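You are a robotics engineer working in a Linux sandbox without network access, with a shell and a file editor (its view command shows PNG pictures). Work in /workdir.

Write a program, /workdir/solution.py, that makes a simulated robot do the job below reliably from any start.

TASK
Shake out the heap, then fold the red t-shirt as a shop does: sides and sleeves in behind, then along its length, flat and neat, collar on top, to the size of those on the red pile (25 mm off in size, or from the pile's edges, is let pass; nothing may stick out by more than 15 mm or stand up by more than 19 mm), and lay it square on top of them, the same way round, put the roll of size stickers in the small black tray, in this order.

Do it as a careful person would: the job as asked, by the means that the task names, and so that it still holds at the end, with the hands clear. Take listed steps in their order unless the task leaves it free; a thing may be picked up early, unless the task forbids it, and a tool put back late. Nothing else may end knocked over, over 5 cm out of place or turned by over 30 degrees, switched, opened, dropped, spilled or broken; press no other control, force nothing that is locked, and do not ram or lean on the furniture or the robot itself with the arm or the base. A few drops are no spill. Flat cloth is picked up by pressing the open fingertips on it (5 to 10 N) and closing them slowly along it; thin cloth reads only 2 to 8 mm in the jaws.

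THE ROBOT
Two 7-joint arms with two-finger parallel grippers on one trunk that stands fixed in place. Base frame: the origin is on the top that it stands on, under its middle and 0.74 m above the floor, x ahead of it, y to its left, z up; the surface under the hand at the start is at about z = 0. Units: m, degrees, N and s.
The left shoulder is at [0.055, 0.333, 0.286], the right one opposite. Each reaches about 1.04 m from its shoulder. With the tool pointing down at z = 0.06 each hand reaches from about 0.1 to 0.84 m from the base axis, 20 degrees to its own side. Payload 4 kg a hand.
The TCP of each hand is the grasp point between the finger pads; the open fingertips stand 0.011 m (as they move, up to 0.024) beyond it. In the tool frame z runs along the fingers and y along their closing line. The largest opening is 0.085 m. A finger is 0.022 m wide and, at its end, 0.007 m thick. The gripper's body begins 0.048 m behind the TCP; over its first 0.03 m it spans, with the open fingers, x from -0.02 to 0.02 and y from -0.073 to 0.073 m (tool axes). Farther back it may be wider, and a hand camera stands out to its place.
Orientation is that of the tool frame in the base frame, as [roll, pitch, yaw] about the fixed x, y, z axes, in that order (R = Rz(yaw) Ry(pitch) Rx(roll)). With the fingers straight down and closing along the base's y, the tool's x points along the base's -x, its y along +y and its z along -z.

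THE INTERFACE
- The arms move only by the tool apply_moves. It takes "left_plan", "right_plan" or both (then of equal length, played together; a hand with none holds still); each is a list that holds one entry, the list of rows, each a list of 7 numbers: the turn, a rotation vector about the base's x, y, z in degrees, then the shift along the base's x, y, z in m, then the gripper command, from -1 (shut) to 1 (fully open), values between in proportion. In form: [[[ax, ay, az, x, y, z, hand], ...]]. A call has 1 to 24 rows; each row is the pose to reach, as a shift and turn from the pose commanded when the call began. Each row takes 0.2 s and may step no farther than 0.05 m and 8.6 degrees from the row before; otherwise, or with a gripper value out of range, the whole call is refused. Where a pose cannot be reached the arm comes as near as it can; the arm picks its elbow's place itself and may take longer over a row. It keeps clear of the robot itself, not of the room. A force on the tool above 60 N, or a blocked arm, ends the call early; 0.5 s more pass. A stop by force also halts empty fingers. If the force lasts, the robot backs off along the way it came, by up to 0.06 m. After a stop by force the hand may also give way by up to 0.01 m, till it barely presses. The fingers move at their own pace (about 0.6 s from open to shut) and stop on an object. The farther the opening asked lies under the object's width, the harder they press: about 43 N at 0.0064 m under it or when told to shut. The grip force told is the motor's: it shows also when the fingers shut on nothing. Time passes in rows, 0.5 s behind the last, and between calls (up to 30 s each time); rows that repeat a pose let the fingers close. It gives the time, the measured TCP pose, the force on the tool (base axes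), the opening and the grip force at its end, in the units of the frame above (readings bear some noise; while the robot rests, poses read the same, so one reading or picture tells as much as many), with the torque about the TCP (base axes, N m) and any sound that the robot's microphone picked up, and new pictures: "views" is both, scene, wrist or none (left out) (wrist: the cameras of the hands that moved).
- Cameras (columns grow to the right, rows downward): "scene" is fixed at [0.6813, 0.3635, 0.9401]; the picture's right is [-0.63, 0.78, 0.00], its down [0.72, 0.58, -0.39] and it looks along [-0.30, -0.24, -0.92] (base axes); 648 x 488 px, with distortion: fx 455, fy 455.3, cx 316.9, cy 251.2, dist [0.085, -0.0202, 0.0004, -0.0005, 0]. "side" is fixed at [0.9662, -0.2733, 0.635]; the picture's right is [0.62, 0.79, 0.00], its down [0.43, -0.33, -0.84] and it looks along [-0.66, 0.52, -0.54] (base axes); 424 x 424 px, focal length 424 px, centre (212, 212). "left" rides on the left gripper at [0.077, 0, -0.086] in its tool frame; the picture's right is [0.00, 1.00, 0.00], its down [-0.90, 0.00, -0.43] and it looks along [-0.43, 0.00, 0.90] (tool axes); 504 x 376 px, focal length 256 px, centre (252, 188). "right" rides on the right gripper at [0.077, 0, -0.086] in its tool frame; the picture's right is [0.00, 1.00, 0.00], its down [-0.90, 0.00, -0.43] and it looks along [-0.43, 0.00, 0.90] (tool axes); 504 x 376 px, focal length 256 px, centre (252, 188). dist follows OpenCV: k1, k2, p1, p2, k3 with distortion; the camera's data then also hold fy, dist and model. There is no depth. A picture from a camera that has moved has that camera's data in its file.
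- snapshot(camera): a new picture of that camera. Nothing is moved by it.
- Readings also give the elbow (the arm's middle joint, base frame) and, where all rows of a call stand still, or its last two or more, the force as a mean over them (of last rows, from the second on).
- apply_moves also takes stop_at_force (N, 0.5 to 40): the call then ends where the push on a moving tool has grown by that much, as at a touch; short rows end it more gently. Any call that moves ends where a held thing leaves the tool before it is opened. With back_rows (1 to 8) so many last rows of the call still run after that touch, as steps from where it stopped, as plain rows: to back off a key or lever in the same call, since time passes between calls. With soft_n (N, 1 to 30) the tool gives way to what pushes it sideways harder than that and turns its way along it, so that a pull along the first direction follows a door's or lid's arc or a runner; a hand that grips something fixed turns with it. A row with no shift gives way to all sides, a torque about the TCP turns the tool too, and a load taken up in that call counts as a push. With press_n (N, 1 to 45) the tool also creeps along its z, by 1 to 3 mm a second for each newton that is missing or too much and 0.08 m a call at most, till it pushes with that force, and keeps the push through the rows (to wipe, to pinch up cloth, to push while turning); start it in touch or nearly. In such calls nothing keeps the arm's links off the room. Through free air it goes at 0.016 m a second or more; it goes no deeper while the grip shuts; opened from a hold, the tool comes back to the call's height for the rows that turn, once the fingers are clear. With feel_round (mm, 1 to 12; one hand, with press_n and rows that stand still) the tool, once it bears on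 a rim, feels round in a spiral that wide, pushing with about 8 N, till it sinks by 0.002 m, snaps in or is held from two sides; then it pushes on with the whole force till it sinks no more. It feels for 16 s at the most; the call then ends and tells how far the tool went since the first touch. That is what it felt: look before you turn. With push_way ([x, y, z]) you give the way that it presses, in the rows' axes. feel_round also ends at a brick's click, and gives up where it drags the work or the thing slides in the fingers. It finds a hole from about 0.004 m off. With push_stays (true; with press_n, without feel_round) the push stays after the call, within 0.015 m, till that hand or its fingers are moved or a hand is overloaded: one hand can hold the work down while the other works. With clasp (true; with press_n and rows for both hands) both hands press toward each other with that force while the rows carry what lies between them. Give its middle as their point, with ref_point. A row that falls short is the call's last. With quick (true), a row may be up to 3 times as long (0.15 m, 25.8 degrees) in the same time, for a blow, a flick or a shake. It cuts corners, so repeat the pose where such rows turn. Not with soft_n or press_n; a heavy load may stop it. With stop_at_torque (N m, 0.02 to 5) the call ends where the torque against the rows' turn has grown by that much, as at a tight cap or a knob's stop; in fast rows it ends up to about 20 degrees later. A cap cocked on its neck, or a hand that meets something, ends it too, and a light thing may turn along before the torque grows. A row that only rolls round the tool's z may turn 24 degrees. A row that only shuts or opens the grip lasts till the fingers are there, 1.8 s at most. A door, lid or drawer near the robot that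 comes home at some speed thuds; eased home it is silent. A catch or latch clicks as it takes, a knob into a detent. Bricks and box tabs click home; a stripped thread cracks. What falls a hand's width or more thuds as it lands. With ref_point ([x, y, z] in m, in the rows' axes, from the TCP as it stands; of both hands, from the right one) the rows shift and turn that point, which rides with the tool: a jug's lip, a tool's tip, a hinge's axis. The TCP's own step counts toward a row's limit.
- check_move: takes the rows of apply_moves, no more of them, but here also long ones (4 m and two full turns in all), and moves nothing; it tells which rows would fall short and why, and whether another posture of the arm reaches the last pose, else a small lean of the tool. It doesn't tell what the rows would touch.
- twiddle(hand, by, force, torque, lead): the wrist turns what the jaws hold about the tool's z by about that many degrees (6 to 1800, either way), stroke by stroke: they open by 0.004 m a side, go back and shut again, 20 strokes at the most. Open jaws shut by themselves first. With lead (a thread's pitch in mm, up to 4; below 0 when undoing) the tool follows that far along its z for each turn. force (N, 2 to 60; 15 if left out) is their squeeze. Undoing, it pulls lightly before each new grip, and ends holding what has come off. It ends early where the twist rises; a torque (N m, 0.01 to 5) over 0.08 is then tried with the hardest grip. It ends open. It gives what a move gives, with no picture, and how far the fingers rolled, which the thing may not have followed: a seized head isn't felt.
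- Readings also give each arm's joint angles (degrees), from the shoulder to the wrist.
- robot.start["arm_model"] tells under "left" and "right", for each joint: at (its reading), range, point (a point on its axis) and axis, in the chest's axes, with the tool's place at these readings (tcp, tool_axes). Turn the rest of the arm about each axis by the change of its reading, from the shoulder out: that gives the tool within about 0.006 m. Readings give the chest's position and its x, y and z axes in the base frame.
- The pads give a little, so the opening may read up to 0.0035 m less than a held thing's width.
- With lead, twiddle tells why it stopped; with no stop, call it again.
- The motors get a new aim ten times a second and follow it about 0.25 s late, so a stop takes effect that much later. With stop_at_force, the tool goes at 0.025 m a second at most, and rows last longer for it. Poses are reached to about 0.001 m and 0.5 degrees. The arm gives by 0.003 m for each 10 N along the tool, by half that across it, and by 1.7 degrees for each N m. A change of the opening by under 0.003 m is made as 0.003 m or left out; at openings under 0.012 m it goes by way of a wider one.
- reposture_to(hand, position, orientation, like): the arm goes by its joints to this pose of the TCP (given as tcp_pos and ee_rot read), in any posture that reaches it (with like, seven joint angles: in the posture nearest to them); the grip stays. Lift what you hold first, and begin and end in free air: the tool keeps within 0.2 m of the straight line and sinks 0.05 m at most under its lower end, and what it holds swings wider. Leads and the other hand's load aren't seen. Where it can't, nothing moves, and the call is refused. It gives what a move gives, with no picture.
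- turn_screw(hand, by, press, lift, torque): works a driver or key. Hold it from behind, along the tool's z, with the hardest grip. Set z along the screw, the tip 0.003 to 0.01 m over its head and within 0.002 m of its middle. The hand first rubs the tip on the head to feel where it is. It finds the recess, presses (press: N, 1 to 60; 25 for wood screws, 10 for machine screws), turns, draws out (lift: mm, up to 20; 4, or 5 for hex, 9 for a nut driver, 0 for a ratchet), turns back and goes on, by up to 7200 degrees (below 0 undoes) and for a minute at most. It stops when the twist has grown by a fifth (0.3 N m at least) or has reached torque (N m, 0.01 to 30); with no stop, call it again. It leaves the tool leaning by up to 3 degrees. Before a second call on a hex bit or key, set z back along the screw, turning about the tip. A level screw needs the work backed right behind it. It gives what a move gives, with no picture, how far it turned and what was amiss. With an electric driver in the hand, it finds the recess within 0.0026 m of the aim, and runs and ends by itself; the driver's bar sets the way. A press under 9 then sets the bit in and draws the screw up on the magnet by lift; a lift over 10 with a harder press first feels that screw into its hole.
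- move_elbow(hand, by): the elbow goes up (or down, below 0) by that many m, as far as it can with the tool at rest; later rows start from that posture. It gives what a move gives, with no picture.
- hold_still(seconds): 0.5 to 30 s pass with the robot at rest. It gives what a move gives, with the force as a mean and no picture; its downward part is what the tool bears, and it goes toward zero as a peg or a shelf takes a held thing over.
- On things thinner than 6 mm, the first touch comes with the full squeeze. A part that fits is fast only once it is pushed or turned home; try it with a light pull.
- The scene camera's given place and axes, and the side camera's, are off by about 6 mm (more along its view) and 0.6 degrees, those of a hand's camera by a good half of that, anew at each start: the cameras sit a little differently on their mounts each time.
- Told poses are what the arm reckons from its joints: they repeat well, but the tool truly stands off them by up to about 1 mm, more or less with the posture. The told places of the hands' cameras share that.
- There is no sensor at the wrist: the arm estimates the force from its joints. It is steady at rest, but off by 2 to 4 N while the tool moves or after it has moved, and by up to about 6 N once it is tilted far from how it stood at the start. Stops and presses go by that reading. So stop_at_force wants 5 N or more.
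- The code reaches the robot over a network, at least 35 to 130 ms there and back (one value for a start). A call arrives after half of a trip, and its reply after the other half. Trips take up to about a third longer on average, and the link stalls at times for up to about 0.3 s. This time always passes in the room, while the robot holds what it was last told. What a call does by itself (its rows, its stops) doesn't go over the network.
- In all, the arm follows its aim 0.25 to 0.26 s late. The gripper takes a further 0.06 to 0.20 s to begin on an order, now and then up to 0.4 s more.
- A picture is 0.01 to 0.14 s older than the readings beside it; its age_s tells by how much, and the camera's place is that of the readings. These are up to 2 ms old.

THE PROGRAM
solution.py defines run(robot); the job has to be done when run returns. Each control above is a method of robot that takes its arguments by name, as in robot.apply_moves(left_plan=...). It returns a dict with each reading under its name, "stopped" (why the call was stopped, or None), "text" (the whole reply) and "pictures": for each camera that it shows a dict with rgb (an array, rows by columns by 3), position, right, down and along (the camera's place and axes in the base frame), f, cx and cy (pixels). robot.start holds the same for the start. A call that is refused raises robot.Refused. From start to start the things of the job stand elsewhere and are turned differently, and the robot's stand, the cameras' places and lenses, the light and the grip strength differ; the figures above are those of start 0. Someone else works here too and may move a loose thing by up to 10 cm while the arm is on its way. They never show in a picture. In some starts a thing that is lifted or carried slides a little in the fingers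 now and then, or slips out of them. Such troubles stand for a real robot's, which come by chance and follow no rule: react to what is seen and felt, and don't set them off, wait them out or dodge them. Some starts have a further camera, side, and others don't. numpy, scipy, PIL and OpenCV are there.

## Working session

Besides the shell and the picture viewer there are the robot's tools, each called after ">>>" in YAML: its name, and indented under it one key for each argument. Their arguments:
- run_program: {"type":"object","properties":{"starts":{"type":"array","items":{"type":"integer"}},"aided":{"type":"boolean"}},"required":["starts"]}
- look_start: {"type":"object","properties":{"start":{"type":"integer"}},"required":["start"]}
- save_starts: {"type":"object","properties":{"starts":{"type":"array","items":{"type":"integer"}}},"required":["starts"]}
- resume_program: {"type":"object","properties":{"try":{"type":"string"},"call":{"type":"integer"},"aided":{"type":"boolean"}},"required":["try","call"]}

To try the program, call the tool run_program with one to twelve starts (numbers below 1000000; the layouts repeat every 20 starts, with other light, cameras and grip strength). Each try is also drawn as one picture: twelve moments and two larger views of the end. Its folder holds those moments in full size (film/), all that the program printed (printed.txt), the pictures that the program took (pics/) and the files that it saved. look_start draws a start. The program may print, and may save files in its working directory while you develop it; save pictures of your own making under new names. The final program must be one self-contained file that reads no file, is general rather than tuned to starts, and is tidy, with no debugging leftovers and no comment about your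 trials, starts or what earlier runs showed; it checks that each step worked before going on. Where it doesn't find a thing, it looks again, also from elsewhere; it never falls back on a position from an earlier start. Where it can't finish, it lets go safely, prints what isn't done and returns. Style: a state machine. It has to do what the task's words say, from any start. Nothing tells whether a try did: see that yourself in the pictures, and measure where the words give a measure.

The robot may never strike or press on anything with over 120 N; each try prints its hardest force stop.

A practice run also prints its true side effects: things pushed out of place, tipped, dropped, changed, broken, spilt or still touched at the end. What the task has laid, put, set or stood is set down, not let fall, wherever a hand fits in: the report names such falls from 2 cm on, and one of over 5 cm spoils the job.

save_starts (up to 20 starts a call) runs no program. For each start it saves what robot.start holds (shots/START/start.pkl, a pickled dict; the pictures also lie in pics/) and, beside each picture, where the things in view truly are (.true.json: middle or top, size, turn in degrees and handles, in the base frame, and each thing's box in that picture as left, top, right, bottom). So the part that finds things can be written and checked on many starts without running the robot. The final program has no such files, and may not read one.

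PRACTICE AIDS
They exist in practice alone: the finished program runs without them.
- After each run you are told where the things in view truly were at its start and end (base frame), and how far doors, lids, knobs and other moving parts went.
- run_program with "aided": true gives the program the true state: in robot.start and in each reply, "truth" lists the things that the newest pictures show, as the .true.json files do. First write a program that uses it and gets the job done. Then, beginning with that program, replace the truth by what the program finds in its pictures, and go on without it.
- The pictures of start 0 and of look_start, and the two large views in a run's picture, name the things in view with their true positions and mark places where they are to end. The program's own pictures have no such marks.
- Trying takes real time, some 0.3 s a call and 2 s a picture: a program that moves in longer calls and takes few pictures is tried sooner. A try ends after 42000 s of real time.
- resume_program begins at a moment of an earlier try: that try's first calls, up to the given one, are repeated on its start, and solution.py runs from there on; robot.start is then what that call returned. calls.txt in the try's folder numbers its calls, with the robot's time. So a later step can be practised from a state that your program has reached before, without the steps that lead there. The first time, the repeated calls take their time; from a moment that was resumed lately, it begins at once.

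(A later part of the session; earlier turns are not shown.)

View /workdir/runs/017_start80/film.png

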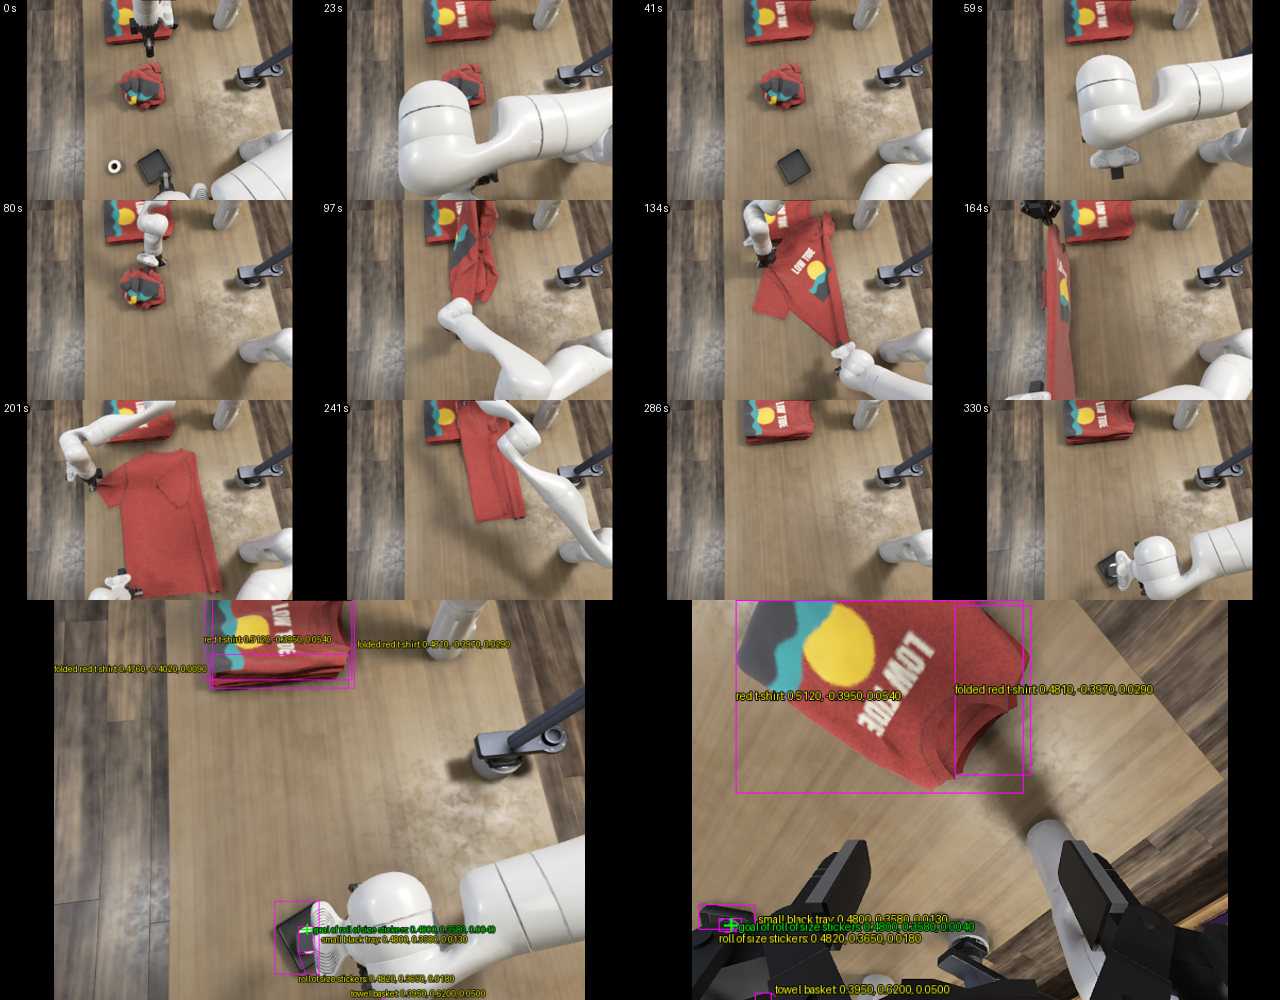

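```bash
cd /workdir; sed -n 420,860p solution.py
```

```text
    ring = mean(blue, 0.015, 0.024)
    spread = np.sqrt(np.maximum(mean(blue ** 2, 0.015, 0.024) - ring ** 2, 0))
    score = np.minimum(ring - mean(blue, 0, 0.009), ring - mean(blue, 0.034, 0.043)) - spread
    score[(mean(plan.seen.astype(np.float32), 0, 0.03) < 0.98) | (ring < 0.15)] = 0
    best = np.unravel_index(score.argmax(), score.shape)
    if score[best] < 0.2:
        return None
    near = (np.linalg.norm(GRID - GRID[best], axis=-1) < 0.012) & (score > 0.7 * score[best])
    return GRID[near].mean(0)


def find_tray(view):
    """The dark square that stands free on the table."""
    plan = view.plan(TRAY_TOP - 0.005)
    if not plan.dark.any():
        return None
    part = ndimage.find_objects(plan.seen.astype(int))[0]
    dark = filled(morph(plan.dark, cv2.MORPH_CLOSE, 0.005))
    layers = [layer[part].astype(np.float32) for layer in (dark, plan.seen, plan.seen & ~plan.dark & ~plan.red)]
    offsets = np.moveaxis(np.indices((81, 81)) - 40, 0, -1) * CELL
    angles, scores = np.arange(-45, 45, 3), []
    for angle in angles:
        size = 2 * np.abs(offsets @ np.array([along(angle), along(angle + 90)]).T).max(-1)
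        inside = np.clip((TRAY_SIZE - size) / (2 * CELL) + 0.5, 0, 1)
        around = (size < TRAY_SIZE + 0.03) - inside
        solid, seen, clear = (cv2.filter2D(layer, -1, kernel / kernel.sum(), borderType=cv2.BORDER_CONSTANT)
                              for layer, kernel in zip(layers, (inside, inside + around, around)))
        scores.append(np.where((solid > 0.85) & (seen > 0.95) & (clear > 0.62), 2 * solid + clear, 0))
    scores = np.array(scores)
    if scores.max() == 0:
        return None
    turns, rows, columns = np.nonzero(scores > scores.max() - 0.03)
    way = along(heading(np.mean([along(4 * a) for a in angles[turns]], 0)) / 4)
    return Box(GRID[part][rows, columns].mean(0), way, TRAY_SIZE, TRAY_SIZE)


def find_basket(view, tray):
    """The basket's corner nearest to the work: its far and its right edge."""
    plan = view.plan(BASKET_TOP)
    solid = filled(morph(morph(plan.dark | plan.red, cv2.MORPH_CLOSE, 0.005), cv2.MORPH_OPEN, 0.005))
    beyond = (GRID_Y > tray.middle[1] - 0.05) & (GRID_X > 0.15) & (GRID_X < tray.middle[0] + 0.2)
    rim = view.shadow([above(p, TRAY_TOP) for p in tray.corners(0.015)], BASKET_TOP)
    parts = blobs(solid & beyond & ~polygon(rim), 0.01)
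    if not parts:
        return None
    points = GRID[parts[0]]
    right = np.percentile(points[:, 1], 0.5)
    return np.array([np.percentile(points[points[:, 1] < right + 0.08, 0], 99.5), right])


def find_table_edge(view):
    """How far ahead the table ends: the first line across the view at which the colour jumps."""
    plan = view.plan(0.0)
    tones = cv2.blur(View.tones(plan.colour), (9, 1))
    jump = np.linalg.norm(tones[4:] - tones[:-4], axis=-1)
    bare = plan.seen & ~np.roll(plan.dark | plan.red, 3, axis=0)
    usable = plan.seen[4:] & bare[:-4] & (np.abs(GRID_Y[4:] - view.origin[1]) < 0.3)
    level = np.array([np.percentile(j[u], 35) if u.sum() > 60 else 0 for j, u in zip(jump, usable)])
    level[GRID_X[4:, 0] < 0.56] = 0
    if level.max() < 0.06:
        return None
    first = int(np.argmax(level > max(0.06, 0.3 * level.max())))
    return GRID_X[first + 2 + level[first:first + 5].argmax(), 0]


def find_print(plan):
    """Where a folded shirt lies, to judge by the sun and the waves of its print; the waves lie away from the collar."""
    for waves in blobs(morph(plan.teal, cv2.MORPH_CLOSE, 0.005), 0.002):
        middle = GRID[waves].mean(0)
        way = np.linalg.eigh(np.cov(GRID[waves].T))[1][:, 0]
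        sun = morph(plan.bright & (np.linalg.norm(GRID - middle, axis=-1) < 0.11) & plan.cloth(), cv2.MORPH_OPEN, 0.02)
        if area(sun) > 0.0025:
            sun = GRID[blobs(sun, 0)[0]].mean(0)
            way = along(heading(way * np.sign(way @ (middle - sun))) - WAVE_SLANT)
            return Box(sun - SUN_OFFSET * way, way, 0.355, 0.278)
    return None


def find_pile(view):
    """The top one of the folded shirts, by its outline or, if the one below sticks out, by its print."""
    plan = view.plan(PILE_TOP)
    rough = find_print(plan)
    pile = rough and rough.fitted(plan.cloth(), plan.seen)
    return pile if pile and np.linalg.norm(pile.corners() - rough.corners(), axis=1).max() < 0.02 else rough


# The flat shirt, as (down from the collar's peaks, across from the middle).
PRINT_AREA = 0.02
NECK = [(0.025, 0.0), (0.019, 0.042), (0.0, 0.076), (0.013, 0.094)]
SEAM, CUFF_TOP, CUFF_LOW, ARMPIT, HEM = (0.056, 0.218), (0.155, 0.384), (0.278, 0.31), (0.263, 0.257), (0.672, 0.252)


def trace(corners, side=1, step=0.01):
    """Evenly spaced points along a line through corners, on one side of the shirt."""
    corners = np.array(corners) * [1, side]
    way = np.r_[0, np.cumsum(np.linalg.norm(np.diff(corners, axis=0), axis=1))]
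    at = np.arange(0, way[-1], step)
    return np.c_[np.interp(at, way, corners[:, 0]), np.interp(at, way, corners[:, 1])]


def frame_through(marks, places):
    """The shirt's frame that puts two of its points on two places, as well as can be."""
    marks, places = np.array(marks), np.array(places)[:, :2]
    way = along(heading(places[1] - places[0]) - heading(marks[1] - marks[0]))
    return Box(places.mean(0) - marks.mean(0) @ np.array([way, normal(way)]), way, 0, 0)


def cuff_of(frame):
    """The tip of the sleeve on the minus side of a flat shirt, and the way it points."""
    return frame.at(CUFF_TOP[0], -CUFF_TOP[1]), -unit(normal(frame.way) + 0.3 * frame.way)


class Cloth:
    """The loose shirt as some views show it within a region of the table."""

    def __init__(self, views, region, z=0.003):
        plans = [view.plan(z) for view in views]
        for plan in plans:
            plan.seen &= region
        self.plan = Plan.merge(plans)
        self.seen = self.plan.seen
        parts = blobs(self.plan.cloth(), 0.003)
        self.mask = parts[0] if parts else np.zeros_like(self.seen)
        for plan in plans:
            self.mask &= ~plan.seen | morph(plan.cloth(), cv2.MORPH_DILATE, 0.005)
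        self.sure = morph(self.seen, cv2.MORPH_ERODE, 0.0075)
        rim = outline(self.mask)
        self.rim = rim[sample(self.sure, rim) > 0.5]
        marks = np.ones(self.mask.shape, np.uint8)
        marks[tuple(np.round(cells(self.rim)).astype(int).T)] = 0
        self.to_rim = cv2.distanceTransform(marks, cv2.DIST_L2, 5) * CELL

    def fit(self, shape, guess, shift, turn):
        """Lay an outline on the cloth's rim, near a guess. Gives the frame and the mean miss."""
        costs = np.where(self.sure, np.minimum(self.to_rim, 0.025), 0.01).astype(np.float32)
        pivot = shape.mean(0)
        centre, angle = guess.at(*pivot), heading(guess.way)
        for count in (10, 3, 3):
            steps = np.linspace(-1, 1, 2 * count + 1)
            shifts = np.stack(np.meshgrid(steps, steps), -1).reshape(-1, 2) * shift + centre
            angles = angle + turn * np.linspace(-1, 1, min(2 * count + 1, 13))
            misses = np.array([sample(costs, shifts[:, None] + (shape - pivot) @ np.array([along(a), along(a + 90)])).mean(1)
                               for a in angles])
            i, j = np.unravel_index(misses.argmin(), misses.shape)
            centre, angle, shift, turn = shifts[j], angles[i], 1.2 * shift / count, turn / 4
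        frame = Box(centre - pivot @ np.array([along(angle), along(angle + 90)]), along(angle), 0, 0)
        return frame, float(misses.min())

    def tip(self, way, near=None, reach=1.0):
        """The point of the rim farthest along way (within reach of near); None if there is no rim."""
        rim = self.rim if near is None else self.rim[np.linalg.norm(self.rim - near, axis=1) < reach]
        if len(rim) == 0:
            return None
        lead = rim @ unit(way)
        best = rim[lead.argmax()]
        return rim[(lead > lead.max() - 0.003) & (np.linalg.norm(rim - best, axis=1) < 0.02)].mean(0)

    def inward(self, point, radius=0.04):
        """The way from a point of the rim into the cloth."""
        close = self.mask & (np.linalg.norm(GRID - point, axis=-1) < radius)
        return unit(GRID[close].mean(0) - point) if close.any() else np.zeros(2)

    def lobes(self):
        """The bits that stand out from a heap, those that stand out most first."""
        middle = GRID[self.mask].mean(0)
        reach = np.linalg.norm(self.rim - middle, axis=1)
        tips = []
        for i in np.argsort(-reach):
            if all(np.linalg.norm(self.rim[i] - tip) > 0.07 for tip in tips):
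                tips.append(self.rim[i])
        return tips

    def ink(self):
        """The area of the print's sun and waves that shows."""
        inked = morph(self.plan.teal | self.plan.bright, cv2.MORPH_OPEN, 0.0075)
        return area(inked & morph(self.mask, cv2.MORPH_ERODE, 0.01))

    def shows_print(self):
        return self.ink() > 0.15 * PRINT_AREA

    def spill(self, shirt):
        """How far plain cloth shows beyond the print, which runs over the foot of a folded shirt."""
        foot = Box(shirt.at(0.21, 0), shirt.way, 0.12, 0.14)
        return area(self.plan.red & polygon(foot.corners())) / foot.width

    def strays(self, box):
        """How far the cloth reaches beyond a box."""
        return float((np.abs(box.local(self.rim)) - [box.length / 2, box.width / 2]).max(initial=0.0))


# ---------------------------------------------------------------- the job

FAST = 0.5
LAST_START = 560        # after so many seconds the shirt is not begun anew
AFRESH = ('start_over', 'gather', 'shake', 'take_off')
WAY_OUT = {'survey': 'done', 'find_things': 'done', 'clear_roll': 'leave', 'clear_tray': 'give_up', 'return_tray': 'leave',
           'stow_roll': 'leave', 'check_roll': 'leave', 'give_up': 'leave', 'leave': 'done'}   # when a state fails for good
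JOBS = {'shirt': 'the shirt does not lie folded on the pile', 'roll': 'the roll of stickers is not in the tray'}
CUFF_GRIP = 0.016       # how far from its tip a cuff is held
ROLL_GRIP = 0.009       # how high the fingertips stand when they take the roll
DIAGONAL = 0.745        # how far apart the hands hold a cuff and the opposite corner of the hem
SHOULDER_GRIP = 0.05    # how far down from the collar's peaks a shoulder is held
KNUCKLE = 0.03          # how far a finger's pad has to stay from the pile
APART = {'left': np.array([-10.0, 0.0]), 'right': np.array([14.0, 0.0])}   # leans that keep the wrists apart
ARCH = ((-0.7, 0.35), (0.0, 0.7), (0.65, 0.45), (1.0, 0.0))   # a flap's way over its fold line, in flap lengths

# A hold on all layers at an edge: how far in it reaches, how the tool tilts, what the jaws should read at the first
# and at the last attempt, the usual yaw and the wanted lean, and how far outside the edge the outer finger begins.
Bite = namedtuple('Bite', 'edge inward depth tilt least usual lean outside', defaults=(None, (0.0, 0.0), 0.016))


class Trouble(Exception):
    """A step did not work. It names the state to go on with, unless the same one is to be tried again."""

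    def __init__(self, what, state=None):
        super().__init__(what)
        self.state = state


def peer(hand, spot, height, yaw):
    """The waypoint that aims a hand's camera at a spot, from as nearly above it as the arm reaches."""
    outward = unit(np.asarray(spot)[:2] - SHOULDER[hand][:2])
    for back in np.arange(0.0, 0.5, 0.01):
        lean = -12 * along(yaw) + np.degrees(np.arctan2(back, height)) * outward
        p = above(np.asarray(spot)[:2] - back * outward, height) + tool_rotation(yaw, lean).apply([-0.077, 0, 0.086 + TIP])
        if reaches(hand, p, lean[None])[0]:
            return to(p, yaw, WIDE, lean)
    return to(above(spot, height - 0.12), yaw, WIDE)


def stance(hand, p, closing, usual=None, wanted=(0.0, 0.0), tilt=0.0):
    """Yaw and lean at p that close the fingers as nearly along this heading as the reach allows.

    Both fingertips are level, unless the tool is to tilt that way.
    """
    usual = 160 * SIDE[hand] if usual is None else usual
    options = []
    for twist in range(-90, 91, 5):
        yaw = wrap(closing - 90, usual, 180) + twist
        for less in np.arange(0, tilt + 1, 3):
            tilted = (tilt - less) * along(closing + twist)
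            lean = least_lean(hand, p, tilted + along(yaw) * (along(yaw) @ wanted), along(yaw))
            if lean is not None and 45 <= yaw * SIDE[hand] <= 285 and abs(wrist_roll(hand, p, yaw, lean)) < 166:
                aside = lean - tilted
                cost = abs(twist) + 2 * less + 0.9 * np.linalg.norm(aside - wanted) + 3 * max(0, np.linalg.norm(aside) - 28)
                options.append((cost, yaw, lean))
    if not options:
        raise Trouble('a place is out of reach')
    return min(options, key=lambda option: option[0])[1:]


class Job:
    """The state machine: each state is a method that gives the name of the next."""

    def __init__(self, robot):
        self.robot, self.arms = robot, Arms(robot)
        self.move = self.arms.move
        self.pile = self.basket = self.table_edge = self.tray_home = None
        self.roll = self.tray = None   # where they were last seen or left
        self.frame = None           # where the flat shirt lies: the middle of its collar and the way to its hem
        self.packet = None          # where the folded shirt lies
        self.corner = None          # where a corner lies that the shirt is to be lifted by, and the way it points
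        self.hand_over = False      # whether the corner in the left hand belongs in the right one
        self.overhang = 0.0         # how far the lower shirts of the pile stick out
        self.hem = None             # where the hem is to be drawn back to
        self.hem_corner = None      # where its far corner lay before the collar end covered it
        self.shoulder_yaw = self.strip_width = None
        self.stacked = False
        self.setbacks = Counter()
        self.undone = dict(JOBS)

    # ---- looking

    def views(self, hands, hide_pile=True):
        """The newest pictures of these hands, blind to the other arm and to the pile."""
        views = []
        for hand in hands:
            view = View(self.arms.reply['pictures'][hand], self.arms.width(hand))
            other = HANDS[hand == 'left']
            p, turn = self.arms.tcp(other)
            wrist = p + turn.apply([0, 0, -0.31])
            view.hide(p + turn.apply([[0, 0, 0], [0, 0.04, -0.07], [0, -0.04, -0.07], [0.07, 0, -0.1]]), 0.045)
            view.hide([p + turn.apply([0, 0, -0.1]), wrist], 0.06)
            view.hide(np.linspace(wrist, self.arms.reply[other + '_elbow'], 5), 0.06)
            views.append(self.without_pile(view) if hide_pile else view)
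        return views

    def without_pile(self, view):
        view.hide([above(c, z) for c in self.pile.corners(0.008) for z in (0, PILE_TOP)])
        return view

    def look(self, hide_pile=True, **ways):
        """Move hands to where they see well, and take their pictures."""
        ways = {h: (w if isinstance(w, list) else [w]) + [to()] for h, w in ways.items()}
        self.move(ways, FAST, views='wrist')
        if self.arms.reply['stopped']:
            raise Trouble('an arm was stopped on its way')
        if any(h not in (self.arms.reply.get('pictures') or {}) for h in ways):
            self.move({h: to() for h in ways}, views='wrist')
        views = self.views(list(ways), hide_pile)
        for hand in ways:
            self.arms.keep_elbow_up(hand)
        return views

    def bench(self):
        """The part of the table where the shirt may lie."""
        return (GRID_X > 0.125) & (GRID_X < self.table_edge - 0.004) & (GRID_Y < self.basket[1] + 0.01)

    def pile_side(self):
        return self.pile.corners()[:, 1].max()

    # ---- handling cloth

    def holds(self, hand):
        return self.arms.gap[hand] == 0 and 0.0012 < self.arms.width(hand) < 0.016

    def holder(self):
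        return next((hand for hand in HANDS if self.holds(hand)), None)

    def pinch(self, grips, anchors=None, force=7):
        """Press the open fingertips on the cloth and shut them along it. grips: hand -> (point, yaw, lean, gap).

        With an anchor way, the finger on that side stays where it is and the other comes to it.
        """
        short = {h: 0.013 * (gap / WIDE) ** 2 for h, (*_, gap) in grips.items()}   # open fingers do not reach as far
        self.move({h: to(p + [0, 0, 0.045], yaw, gap, lean) for h, (p, yaw, lean, gap) in grips.items()}, FAST)
        self.move({h: to(p + [0, 0, 0.004] + short[h] * tool_rotation(yaw, lean).apply([0, 0, 1]), lean=lean)
                   for h, (p, yaw, lean, _) in grips.items()}, 0.15)
        ways = {}
        for hand, (_, yaw, lean, gap) in grips.items():
            closing, state = tool_rotation(yaw, lean).apply([0, 1, 0])[:2], self.arms.state(hand)
            drift = (unit(closing) @ anchors[hand]) * gap / 2 if anchors else 0.0
            shut = state[:3] + above(drift * closing, 0) - short[hand] * above(np.radians(lean), 0)
            ways[hand] = [to(rows=3), to(shut, gap=0.0, lean=state[4:6], rows=5), to()]
        self.move(ways, press_n=force)

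    def take_edges(self, **bites):
        """Scoop up all layers at an edge with each of these hands, and try again where the jaws hold too little.

        The tool tilts so that the outer finger runs on the table and pushes the edge up against the inner one.
        """
        empty, inward = list(bites), {h: bite.inward for h, bite in bites.items()}
        for share, steeper in ((0.0, 0), (0.5, 5), (1.0, 2)):
            grips, depths = {}, {}
            for hand in empty:
                bite = bites[hand]
                depths[hand] = min(bite.depth + 0.016 * share, WIDE - bite.outside)
                gap, slope = depths[hand] + bite.outside, bite.tilt + min(steeper, bite.tilt)
                p = above(bite.edge + (depths[hand] - gap / 2) * bite.inward, max(0.006, gap / 2 * np.sin(np.radians(slope)) + 0.001))
                grips[hand] = (p, *stance(hand, p, heading(bite.inward), bite.usual, bite.lean, slope), gap)
            self.move({h: to(above(p, np.clip(self.arms.tip(h)[2], 0.07, 0.14)), yaw, gap, lean - inward[h] * (lean @ inward[h]))
                       for h, (p, yaw, lean, gap) in grips.items()}, FAST)
            self.pinch(grips, inward)
            empty = [h for h in empty if self.arms.width(h) < np.interp(share, [0, 1], bites[h].least) or not self.holds(h)]
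            if not empty:
                return
            self.let_go({h: -inward[h] for h in empty}, max(depths[h] for h in empty))
        self.let_go({h: -inward[h] for h in bites if h not in empty})
        raise Trouble('the edge of the cloth cannot be pinched')

    def carry(self, stations, speed, **options):
        """Move the cloth with both hands. False if it has slipped or the move was stopped."""
        there = self.move({h: [station[h] for station in stations] for h in HANDS}, speed, within=0.06, **options)
        return (there or 'stop_at_force' in options) and all(self.holds(h) for h in HANDS)

    def carry_on(self, stations, speed, **options):
        if not self.carry(stations, speed, **options):
            raise Trouble('the cloth has slipped from the fingers', 'start_over')

    def swing(self, stations, speed):
        """Shake the cloth with both hands. If an arm does not keep up, go to the last station slowly."""
        if not self.carry(stations, speed):
            self.carry_on(stations[-1:], 0.2)

    def lift(self, stations, speed, keeper=None, state=None):
        """Take the cloth up. If it slips, lay it back where it was and let go, with all hands but the keeper."""
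        homes = {h: self.arms.state(h) for h in HANDS}
        if self.carry(stations, speed):
            return
        if keeper and not self.holds(keeper):
            raise Trouble('the cloth has slipped from the fingers', 'start_over')
        self.move({h: [to(s[:3] + [0, 0, up], s[3], lean=s[4:6]) for up in (0.05, 0.008)] for h, s in homes.items() if self.holds(h)})
        self.let_go([h for h in HANDS if h != keeper])
        raise Trouble('the cloth has slipped from the fingers', state)

    def let_go(self, hands, gap=0.025, rise=0.07):
        """Open the fingers a little and lift them off. Given a way for each hand, only the finger on that side moves."""
        ways = {}
        for hand in hands:
            state = self.arms.state(hand)
            way = above(hands[hand], 0) if isinstance(hands, dict) else np.zeros(3)
            ways[hand] = [to(state[:3] + share * gap * way + [0, 0, up], gap=gap, lean=state[4:6], rows=2)
                          for share, up in ((0.5, 0.0), (0.5, 0.0), (0.65, 0.02), (0.65, rise))]
        self.move(ways)

    def lifted(self, hand, z=0.2):
        return to(above(self.arms.tip(hand), max(z, self.arms.tip(hand)[2])))

    # ---- the table and the things on it

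    def survey(self):
        for hand in ('right', 'left'):
            self.arms.unwind(hand, np.array([0.42, 0.3 * SIDE[hand], 0.40, 180 * SIDE[hand], 0, 0]))
        return 'find_things'

    def find_things(self):
        for x, y in ((0.5, 0.32), (0.42, 0.24), (0.58, 0.44)):
            left, right = self.look(left=peer('left', [x, y], 0.62, 180), right=peer('right', [x, y - 0.64], 0.62, -180), hide_pile=False)
            tray, pile = find_tray(left), find_print(right.plan(PILE_TOP))
            if tray is None or pile is None:
                continue
            left, right = self.look(left=peer('left', tray.middle + [0.02, 0.08], 0.56, 270),
                                    right=peer('right', pile.middle, 0.585, -270), hide_pile=False)
            tray, self.pile, self.table_edge = find_tray(left), find_pile(right), find_table_edge(left)
            self.basket = None if tray is None else find_basket(left, tray)
            if all(thing is not None for thing in (tray, self.pile, self.basket, self.table_edge)):
                self.roll, self.tray = np.array([self.table_edge - 0.12, self.basket[1] - 0.17]), tray.middle
                return 'clear_roll'
        raise Trouble('the pile, the tray or the basket is not found')

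    def seek(self, finder, near):
        """Find a small thing with the left camera: from over where it was, then from round about."""
        for shift, height in (((0, 0), 0.33), ((-0.05, -0.08), 0.5), ((0, 0.12), 0.5), ((-0.1, -0.3), 0.55)):
            view, = self.look(left=peer('left', np.asarray(near) + shift - [0.03, 0], height, 180))
            found = finder(view)
            if found is not None:
                return found
        return None

    def approach(self, finder, near):
        """Find a small thing and look at it from close by until two looks agree."""
        for _ in range(4):
            found = self.seek(finder, near)
            if found is None:
                break
            last, near = near, getattr(found, 'middle', found)
            if np.linalg.norm(near - last) < 0.04:
                return found
        raise Trouble('the roll or the tray is not found')

    def carry_roll(self, goal, floor=0.0, rim=0.0):
```

```bash
cd /workdir; sed -n 860,1180p solution.py
```

```text
    def carry_roll(self, goal, floor=0.0, rim=0.0):
        """Take the roll by its sides and set it down at goal, on a floor behind a rim of these heights."""
        self.roll = self.approach(find_roll, self.roll)
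        far = max((self.roll, goal), key=lambda p: np.linalg.norm(p - SHOULDER['left'][:2]))
        yaw, lean = stance('left', above(far, ROLL_GRIP), heading(far - SHOULDER['left'][:2]) + 90, 180)
        slant = 0.009 * np.radians(lean)

        def at(p, z, **more):
            return to(above(p + slant, ROLL_GRIP + z), lean=lean, **more)

        view, = self.look(left=at(self.roll, 0.075, yaw=yaw, gap=WIDE))
        roll = find_roll(view)
        if roll is None or np.linalg.norm(roll - self.roll) > 0.015:
            raise Trouble('the roll has moved')
        self.move({'left': [at(roll, 0.0), to(gap=ROLL_SIZE - 0.004, rows=4), to(rows=2)]}, 0.15)
        held = self.arms.reply['left_gripper_force'] > 8
        if held:
            distance = np.linalg.norm(roll - goal)
            way = [at(roll, 0.009), at(goal + 0.13 * unit(roll - goal), 0.009)] if distance > 0.15 else []
            way += [at(goal + min(distance, 0.125) * unit(roll - goal), rim + 0.01), at(goal, rim + 0.01), at(goal, floor + 0.009)]
            held = self.move({'left': way}, 0.2)
            self.roll = self.arms.tip('left')[:2] - slant
        if held:
            self.move({'left': at(goal, floor - 0.0005, rows=2)}, 0.1)
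        self.let_go(['left'], gap=ROLL_SIZE + 0.014, rise=0.08)
        if not held:
            raise Trouble('the roll was not carried')

    def carry_tray(self, goal, way=None):
        """Take the tray by its right wall and set it down at goal, passing in front of the basket."""
        tray = self.approach(find_tray, self.tray)
        self.tray, wall = tray.middle, along(wrap(heading(tray.way), -75, 90))
        turn = 0.0 if way is None else wrap(heading(way) - heading(tray.way), 0, 90)
        reach = TRAY_SIZE / 2 - 0.002
        begin, end = tray.middle + reach * wall, goal + reach * along(heading(wall) + turn)
        yaw = heading(wall) + 270
        leans = [least_lean('left', above(p, 0.01), way=normal(wall)) for p in (begin, end)]
        lean = max([np.zeros(2)] + [v for v in leans if v is not None], key=np.linalg.norm)
        self.move({'left': to(above(begin, 0.11), yaw, 0.034, lean)}, FAST)
        self.move({'left': [to(above(begin, 0.011), lean=lean), to(gap=0.0, rows=3), to(rows=2)]}, 0.15)
        held = self.holds('left')
        if held:
            self.tray_home = self.tray_home or tray
            self.undone['tray'] = 'the tray is not back in its place'
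            corner = np.array([max(begin[0], end[0]), min(begin[1], end[1])])
            held = self.move({'left': [to(above(begin, 0.018), lean=lean), to(above(corner, 0.018), lean=lean),
                                       to(above(end, 0.018), yaw + turn, lean=lean), to(above(end, 0.011), lean=lean, rows=2)]}, 0.2)
            self.tray = self.arms.tip('left')[:2] - reach * wall
        self.let_go(['left'])
        if not held:
            raise Trouble('the tray was not carried')

    def clear_roll(self):
        """Set the roll aside, beside the basket, to make room for the shirt."""
        self.carry_roll(np.array([self.table_edge - 0.05, self.basket[1] + 0.04]))
        return 'clear_tray'

    def clear_tray(self):
        self.carry_tray(np.array([self.table_edge - 0.172, self.basket[1] + 0.095]))
        return 'gather'

    def return_tray(self):
        self.carry_tray(self.tray_home.middle, self.tray_home.way)
        self.tray = self.approach(find_tray, self.tray).middle
        if np.linalg.norm(self.tray - self.tray_home.middle) > 0.025:
            raise Trouble('the tray does not stand where it stood')
        self.undone.pop('tray', None)
        return 'stow_roll' if self.stacked else 'leave'

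    def stow_roll(self):
        self.carry_roll(self.tray, 0.004, TRAY_TOP)
        return 'check_roll'

    def check_roll(self):
        self.roll = self.approach(find_roll, self.roll)
        view, = self.views(['left'])
        tray = find_tray(view) or self.approach(find_tray, self.tray)
        self.tray = tray.middle
        if np.abs(tray.local(self.roll)).max() > (TRAY_SIZE - ROLL_SIZE) / 2:
            raise Trouble('the roll is not in the tray', 'stow_roll')
        del self.undone['roll']
        return 'leave'

    # ---- from the heap to a spread shirt

    def middle_y(self):
        return (self.pile_side() + self.basket[1]) / 2

    def overview(self, centre, spread=0.26, skew=0.0, z=0.40):
        """Both cameras look in toward a place from either side of it."""
        return self.look(**{h: [self.lifted(h), to([centre[0] + SIDE[h] * skew, centre[1] + SIDE[h] * spread, z], 270 * SIDE[h], WIDE)]
                            for h in HANDS})

    def stand_aside(self, hand):
        place = [0.36, self.basket[1] + 0.05 if hand == 'left' else self.pile.middle[1], 0.38]
        if np.linalg.norm(self.arms.tip(hand) - place) > 0.02:
            self.move({hand: [self.lifted(hand), to(place, 230 * SIDE[hand], WIDE)]}, FAST)

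    def take_tip(self, hand, tip, outward, usual=None):
        """Look at a corner of the cloth from close by, then pinch it."""
        yaw, lean = stance(hand, above(tip, 0.005), heading(outward) + 90, usual)
        view, = self.look(**{hand: to(above(tip, 0.13), yaw, WIDE, lean)})
        cloth = Cloth([view], self.bench(), 0.006)
        again = cloth.tip(outward, tip, 0.06)
        if again is None or np.linalg.norm(again - tip) > 0.045:
            raise Trouble('the cloth has moved')
        for depth in (0.018, 0.026):
            self.pinch({hand: (above(again + depth * cloth.inward(again), 0.008), yaw, lean, 0.05)})
            if self.holds(hand):
                return
            self.let_go([hand])
        raise Trouble('the corner of the cloth cannot be pinched')

    def gather(self):
        """Take the corner that was laid ready, or else the bit that stands out most from the heap."""
        cloth = Cloth(self.overview([self.table_edge - 0.3, self.middle_y() - 0.1]), self.bench(), 0.02)
        if area(cloth.mask) < 0.01:
            cloth = Cloth(self.overview([self.table_edge - 0.2, self.middle_y() + 0.05], z=0.46), self.bench(), 0.02)
        if area(cloth.mask) < 0.005:
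            raise Trouble('the shirt is not found')
        corner, self.corner = self.corner, None
        tip, outward = (cloth.tip(corner[1], corner[0], 0.13), corner[1]) if corner else self.outermost(cloth)
        if tip is None:
            raise Trouble('no corner of the shirt is in reach')
        self.stand_aside('left')
        self.move({'right': to(above(tip, 0.3), -180)}, FAST)
        self.take_tip('right', tip, outward)
        return 'shake'

    def outermost(self, cloth):
        """The bit in reach that stands out most from the heap, and the way it points."""
        if area(cloth.mask) < 0.08:
            middle = GRID[cloth.mask].mean(0)
            cloth = Cloth(self.overview(middle, 0.19, 0.12, 0.35) + self.overview(middle, 0.19, -0.12, 0.35), self.bench(), 0.008)
        tips = [p for p in cloth.lobes()
                if reaches('right', above(p, 0.005), np.outer([-15, 0, 25], unit(p - SHOULDER['right'][:2]))).any()]
        return (tips[0], unit(tips[0] - GRID[cloth.mask].mean(0))) if tips else (None, None)

    def raised(self, hand, z=0.25):
        """The first waypoint on the way up with the shirt: not too near the shoulder, where the elbow would swing round."""
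        return to(np.maximum(self.arms.tip(hand), [0.42, -np.inf, z]))

    def shake(self):
        """Let the shirt hang from one hand, shake it, draw it off so that its lowest corner trails, and take that with the other."""
        hand = self.holder()
        if hand is None:
            return 'gather'
        other = HANDS[hand == 'left']
        self.stand_aside(other)
        y, draw, z = (min(self.middle_y() + 0.08, 0.3), -0.6, 0.33) if hand == 'right' else (self.middle_y() - 0.22, 0.56, 0.42)
        top, end = np.array([0.47, y, 0.88]), np.array([0.40, y + draw, z])
        for way, speed in (([self.raised(hand), to(top, 140 * SIDE[hand])], 0.4),
                           ([to(top - [0, 0, 0.08]), to(top)] * 3 + [to(rows=2)], 0.7),
                           ([to(top + [0, 0.02 * SIDE[hand], -0.14]), to(end, 100 * SIDE[hand])], 0.3)):
            self.move({hand: way}, speed)
            if not self.holds(hand):
                raise Trouble('the cloth has slipped from the fingers', 'start_over')
        outward = unit((top - end)[:2])
        view, = self.look(**{other: peer(other, top[:2] - 0.02 * outward, 0.5, 180 * SIDE[other])})
        tip = Cloth([view], self.bench(), 0.006).tip(outward)
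        if tip is None:
            raise Trouble('no corner trails on the table')
        tangled = np.linalg.norm(above(tip, 0) - end) < 0.53
        if tangled:
            self.move({hand: to(above(tip - 0.2 * outward, 0.06))})
            self.let_go([hand], gap=0.04)
            self.stand_aside(hand)
        self.take_tip(other, tip, outward, 110 * SIDE[other])
        if tangled:
            raise Trouble('the shirt did not hang from a corner')
        return 'spread'

    def spread(self):
        """Stretch the shirt between the two corners, shake it out and draw it onto the table."""
        x, y, span = self.table_edge - 0.02, self.pile_side() - 0.12, DIAGONAL

        def station(x, z, aside=0.0, slack=0.0):
            return {'left': to([x, y + aside + span - slack, z], 110), 'right': to([x, y + aside, z], -110)}

        self.carry_on([station(0.5, 0.35, 0.08, 0.16), station(x - 0.1, 0.6, 0.04, 0.08)], 0.4)
        self.carry_on([station(x - 0.1, 0.6)], 0.1, stop_at_force=7)
        y, span = self.arms.tip('right')[1], self.arms.tip('left')[1] - self.arms.tip('right')[1]
        self.swing([station(x - 0.06, 0.52), station(x - 0.1, 0.62)] * 2 + [station(x + 0.05, 0.56)], 0.6)
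        near = max(0.24, self.table_edge - 0.52)
        self.carry_on([station(x + 0.05, 0.42), station(near, 0.15),
                       {'left': to([near, y + span, 0.04]), 'right': to([near, y + 0.01, 0.06])}], 0.3)
        drawn = np.array([0.15, 0.055, 0.0])   # the shirt comes to lie this much nearer than its held corners
        self.frame = frame_through([CUFF_TOP, (HEM[0], -HEM[1])], [self.arms.tip(h) - drawn for h in ('right', 'left')])
        self.let_go(['right'], gap=0.04)
        return 'take_shoulder'

    def take_shoulder(self):
        """Find the collar, and pinch the shoulder where the first side is to be folded."""
        view, = self.look(right=[to(above(self.arms.tip('right'), 0.3), -150), peer('right', self.frame.at(0.12, -0.16), 0.5, -180)])
        cloth = Cloth([view], self.bench())
        shape = np.vstack([trace(NECK[:3], 1), trace(NECK + [SEAM, CUFF_TOP, CUFF_LOW, ARMPIT, (0.4, HEM[1])], -1)])
        frame, miss = cloth.fit(shape, self.frame, 0.12, 20)
        if miss > 0.0085:
            farthest = cloth.tip([1, 0])   # it lies nearer to the hand that had the hem
            self.hand_over = farthest is not None and farthest[1] < self.arms.tip('left')[1] - DIAGONAL / 2
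            raise Trouble('the shirt does not lie spread between a cuff and its hem', 'start_over')
        if not cloth.shows_print():
            self.corner = cuff_of(frame)
            self.let_go(['left'])
            raise Trouble('the shirt was lifted by its other sleeve', 'gather')
        mark = (SHOULDER_GRIP, -self.half_width() - 0.018)
        yaw, lean = stance('right', above(frame.at(*mark), 0.003), heading(frame.way) + 90, -150)
        view, = self.look(right=to(above(frame.at(*mark), 0.16), yaw, WIDE, lean))
        collar = np.vstack([trace(NECK[:2], 1), trace(NECK + [SEAM, CUFF_TOP], -1)])
        frame, miss = Cloth([view], self.bench()).fit(collar, frame, 0.02, 6)
        if miss > 0.009:
            raise Trouble('the shirt has moved')
        self.pinch({'right': (above(frame.at(*mark), 0.003), yaw, lean, 0.035)})
        if not self.holds('right'):
            self.let_go(['right'])
            raise Trouble('the shoulder cannot be pinched')
        self.shoulder_yaw = yaw - heading(frame.way) + 90
        return 'turn_over'

    def half_width(self):
        return self.pile.width / 2 - 0.006

    def keep_one_hold(self):
        """Let go and stand aside with all hands but one that holds the shirt. Gives that one."""
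        keeper = self.holder()
        for hand in HANDS:
            if hand != keeper:
                self.let_go([hand], rise=0.03)
                self.stand_aside(hand)
        return keeper

    def lay_down(self, hand):
        """Lay the shirt in a heap, with the corner that is held drawn out from it."""
        top = np.array([self.table_edge - 0.28, min(self.middle_y() + 0.06, 0.3), 0.86])
        self.corner = top[:2] - [0.0, 0.22], np.array([0.0, -1.0])
        self.move({hand: [self.raised(hand), to(top, 140 * SIDE[hand]), to(rows=4)]}, 0.35)
        self.move({hand: [to(above(top, 0.27)), to(above(self.corner[0], 0.014))]}, 0.3)
        self.let_go([hand], gap=0.04)

    def start_over(self):
        """Shake the shirt anew. If the left hand has a cuff instead of the hem, it lays that ready for the right one."""
        if self.keep_one_hold() == 'left' and self.hand_over:
            self.lay_down('left')
        self.hand_over = False
        return 'shake'

    # ---- folding the sides in

    def near_line(self):
        """Where the side nearest to the robot is to be folded."""
        return float(np.clip(self.table_edge - 0.53, 0.225, 0.26))

    def collar_line(self):
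        """Where the collar is to lie: the hem clear of the basket, with room for the fingers between shoulders and pile."""
        middle, y = self.near_line() + self.half_width(), self.pile_side() + 0.05

        def room(y):
            shoulders = self.pile.distance([[middle + across, y + 0.02] for across in (-0.107, 0.107)])
            return min(shoulders, self.pile.distance([[middle + across, y] for across in (-0.076, 0.0, 0.076)]) + 0.03)

        while y > self.pile_side() - 0.1 and room(y - 0.001) > (0.035 if y > self.basket[1] - HEM[0] - 0.028 else 0.07):
            y -= 0.001
        return y

    def turn_over(self):
        """Lift by shoulder and hem, so that the sleeve drops behind, and draw the shirt onto its front."""
        near, span, y = 0.37, 0.618, self.collar_line() + SHOULDER_GRIP

        def station(x, z, slack=0.0, ahead=0.0):
            return {'left': to([x - ahead, y + span - slack / 2, z + 0.08], 90), 'right': to([x, y + slack / 2, z], self.shoulder_yaw)}

        right, left = self.arms.tip('right'), self.arms.tip('left')
        inward = 0.02 * unit(above(left - right, 0))
        self.lift([{'left': to(above(left - inward, 0.22)), 'right': to(above(right + inward, 0.2))},
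                   station(self.table_edge - 0.15, 0.58, 0.03), station(self.table_edge - 0.1, 0.6)], 0.35, 'left', 'take_shoulder')
        far = self.table_edge + 0.04
        self.swing([station(far - 0.1, 0.53), station(far - 0.14, 0.6), station(far, 0.57)], 0.5)
        self.carry_on([station(far, self.table_edge - near - 0.02), station(near + 0.08, 0.05, ahead=0.02),
                       station(near + 0.03, 0.014, ahead=0.02), station(near, 0.008, ahead=0.02)], 0.24)
        self.move({'left': [to([near + 0.02, y + span, 0.07]), to([near + 0.04, y + span, 0.016])]}, 0.15)
        self.let_go(['left'])
        self.frame = Box([near + self.half_width() - 0.01, y - SHOULDER_GRIP], [0, 1], 0, 0)
        return 'fold_near'

    def fold_near(self):
        """Take the hem where it is folded, let the near side hang straight, and lay the fold down taut."""
        frame, outward = self.frame, normal(self.frame.way)
        view, = self.look(left=[self.lifted('left'), peer('left', frame.at(0.6, -0.02), 0.52, 180)])
        cloth = Cloth([view], self.bench())
        end = Box(frame.at(HEM[0] - 0.1, 0.0), frame.way, 0.2, 2 * self.half_width())
        side, hem = end.edge(cloth.mask, cloth.seen, 1, 1, 0.08), end.edge(cloth.mask, cloth.seen, 0, 1, 0.06)
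        if len(side) < 8 or cloth.shows_print():
            raise Trouble('the shirt does not lie on its front', 'start_over')
        down = np.median(hem[-8:, 1]) if len(hem) >= 8 else end.length / 2   # the basket may hide the hem
        corner = end.at(down - 0.028, np.median(side[-6:, 1]))
        self.take_edges(left=Bite(corner, -outward, 0.04, 9, (0.0041, 0.0037), 90))
        near, (left, right) = self.near_line(), (self.arms.tip(h) for h in HANDS)
        span, hang = np.linalg.norm(left - right) + 0.022, right[0] + 0.29

        def station(x, z):
            return {'left': to([x, right[1] + span, z], 90), 'right': to([x, right[1], z])}

        self.lift([station(right[0] + 0.08, 0.09), station(hang, 0.3)], 0.3, 'right')
        self.swing([station(hang - 0.01, 0.27), station(hang, 0.31)] * 2, 0.4)
        twisted = self.arms.width('left') < 0.0036   # front and back have shifted if a layer has dropped
        self.carry_on([station(near + 0.075, 0.05), station(near + 0.025, 0.014), station(near, 0.008)], 0.2)
        self.let_go({h: outward for h in HANDS})
        self.frame = Box([near + self.half_width() - 0.01, frame.middle[1]], frame.way, 0, 0)
        if twisted:
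            self.corner = cuff_of(self.frame)
            raise Trouble('a layer of the hem has slipped from the fingers', 'gather')
        return 'fold_far'

    def see_shirt(self, across=-0.08):
        """Look at the whole length of the shirt."""
        ways = {h: [self.lifted(h), to(above(self.frame.at(0.35 + 0.24 * SIDE[h], across), 0.42), 270 * SIDE[h], WIDE)] for h in HANDS}
        return Cloth(self.look(**ways), self.bench())

    def pull_sleeve_in(self, over):
        """Draw the far sleeve, which hangs over the table's edge by so much, onto the table."""
        across = CUFF_TOP[1] - over - 0.025
```

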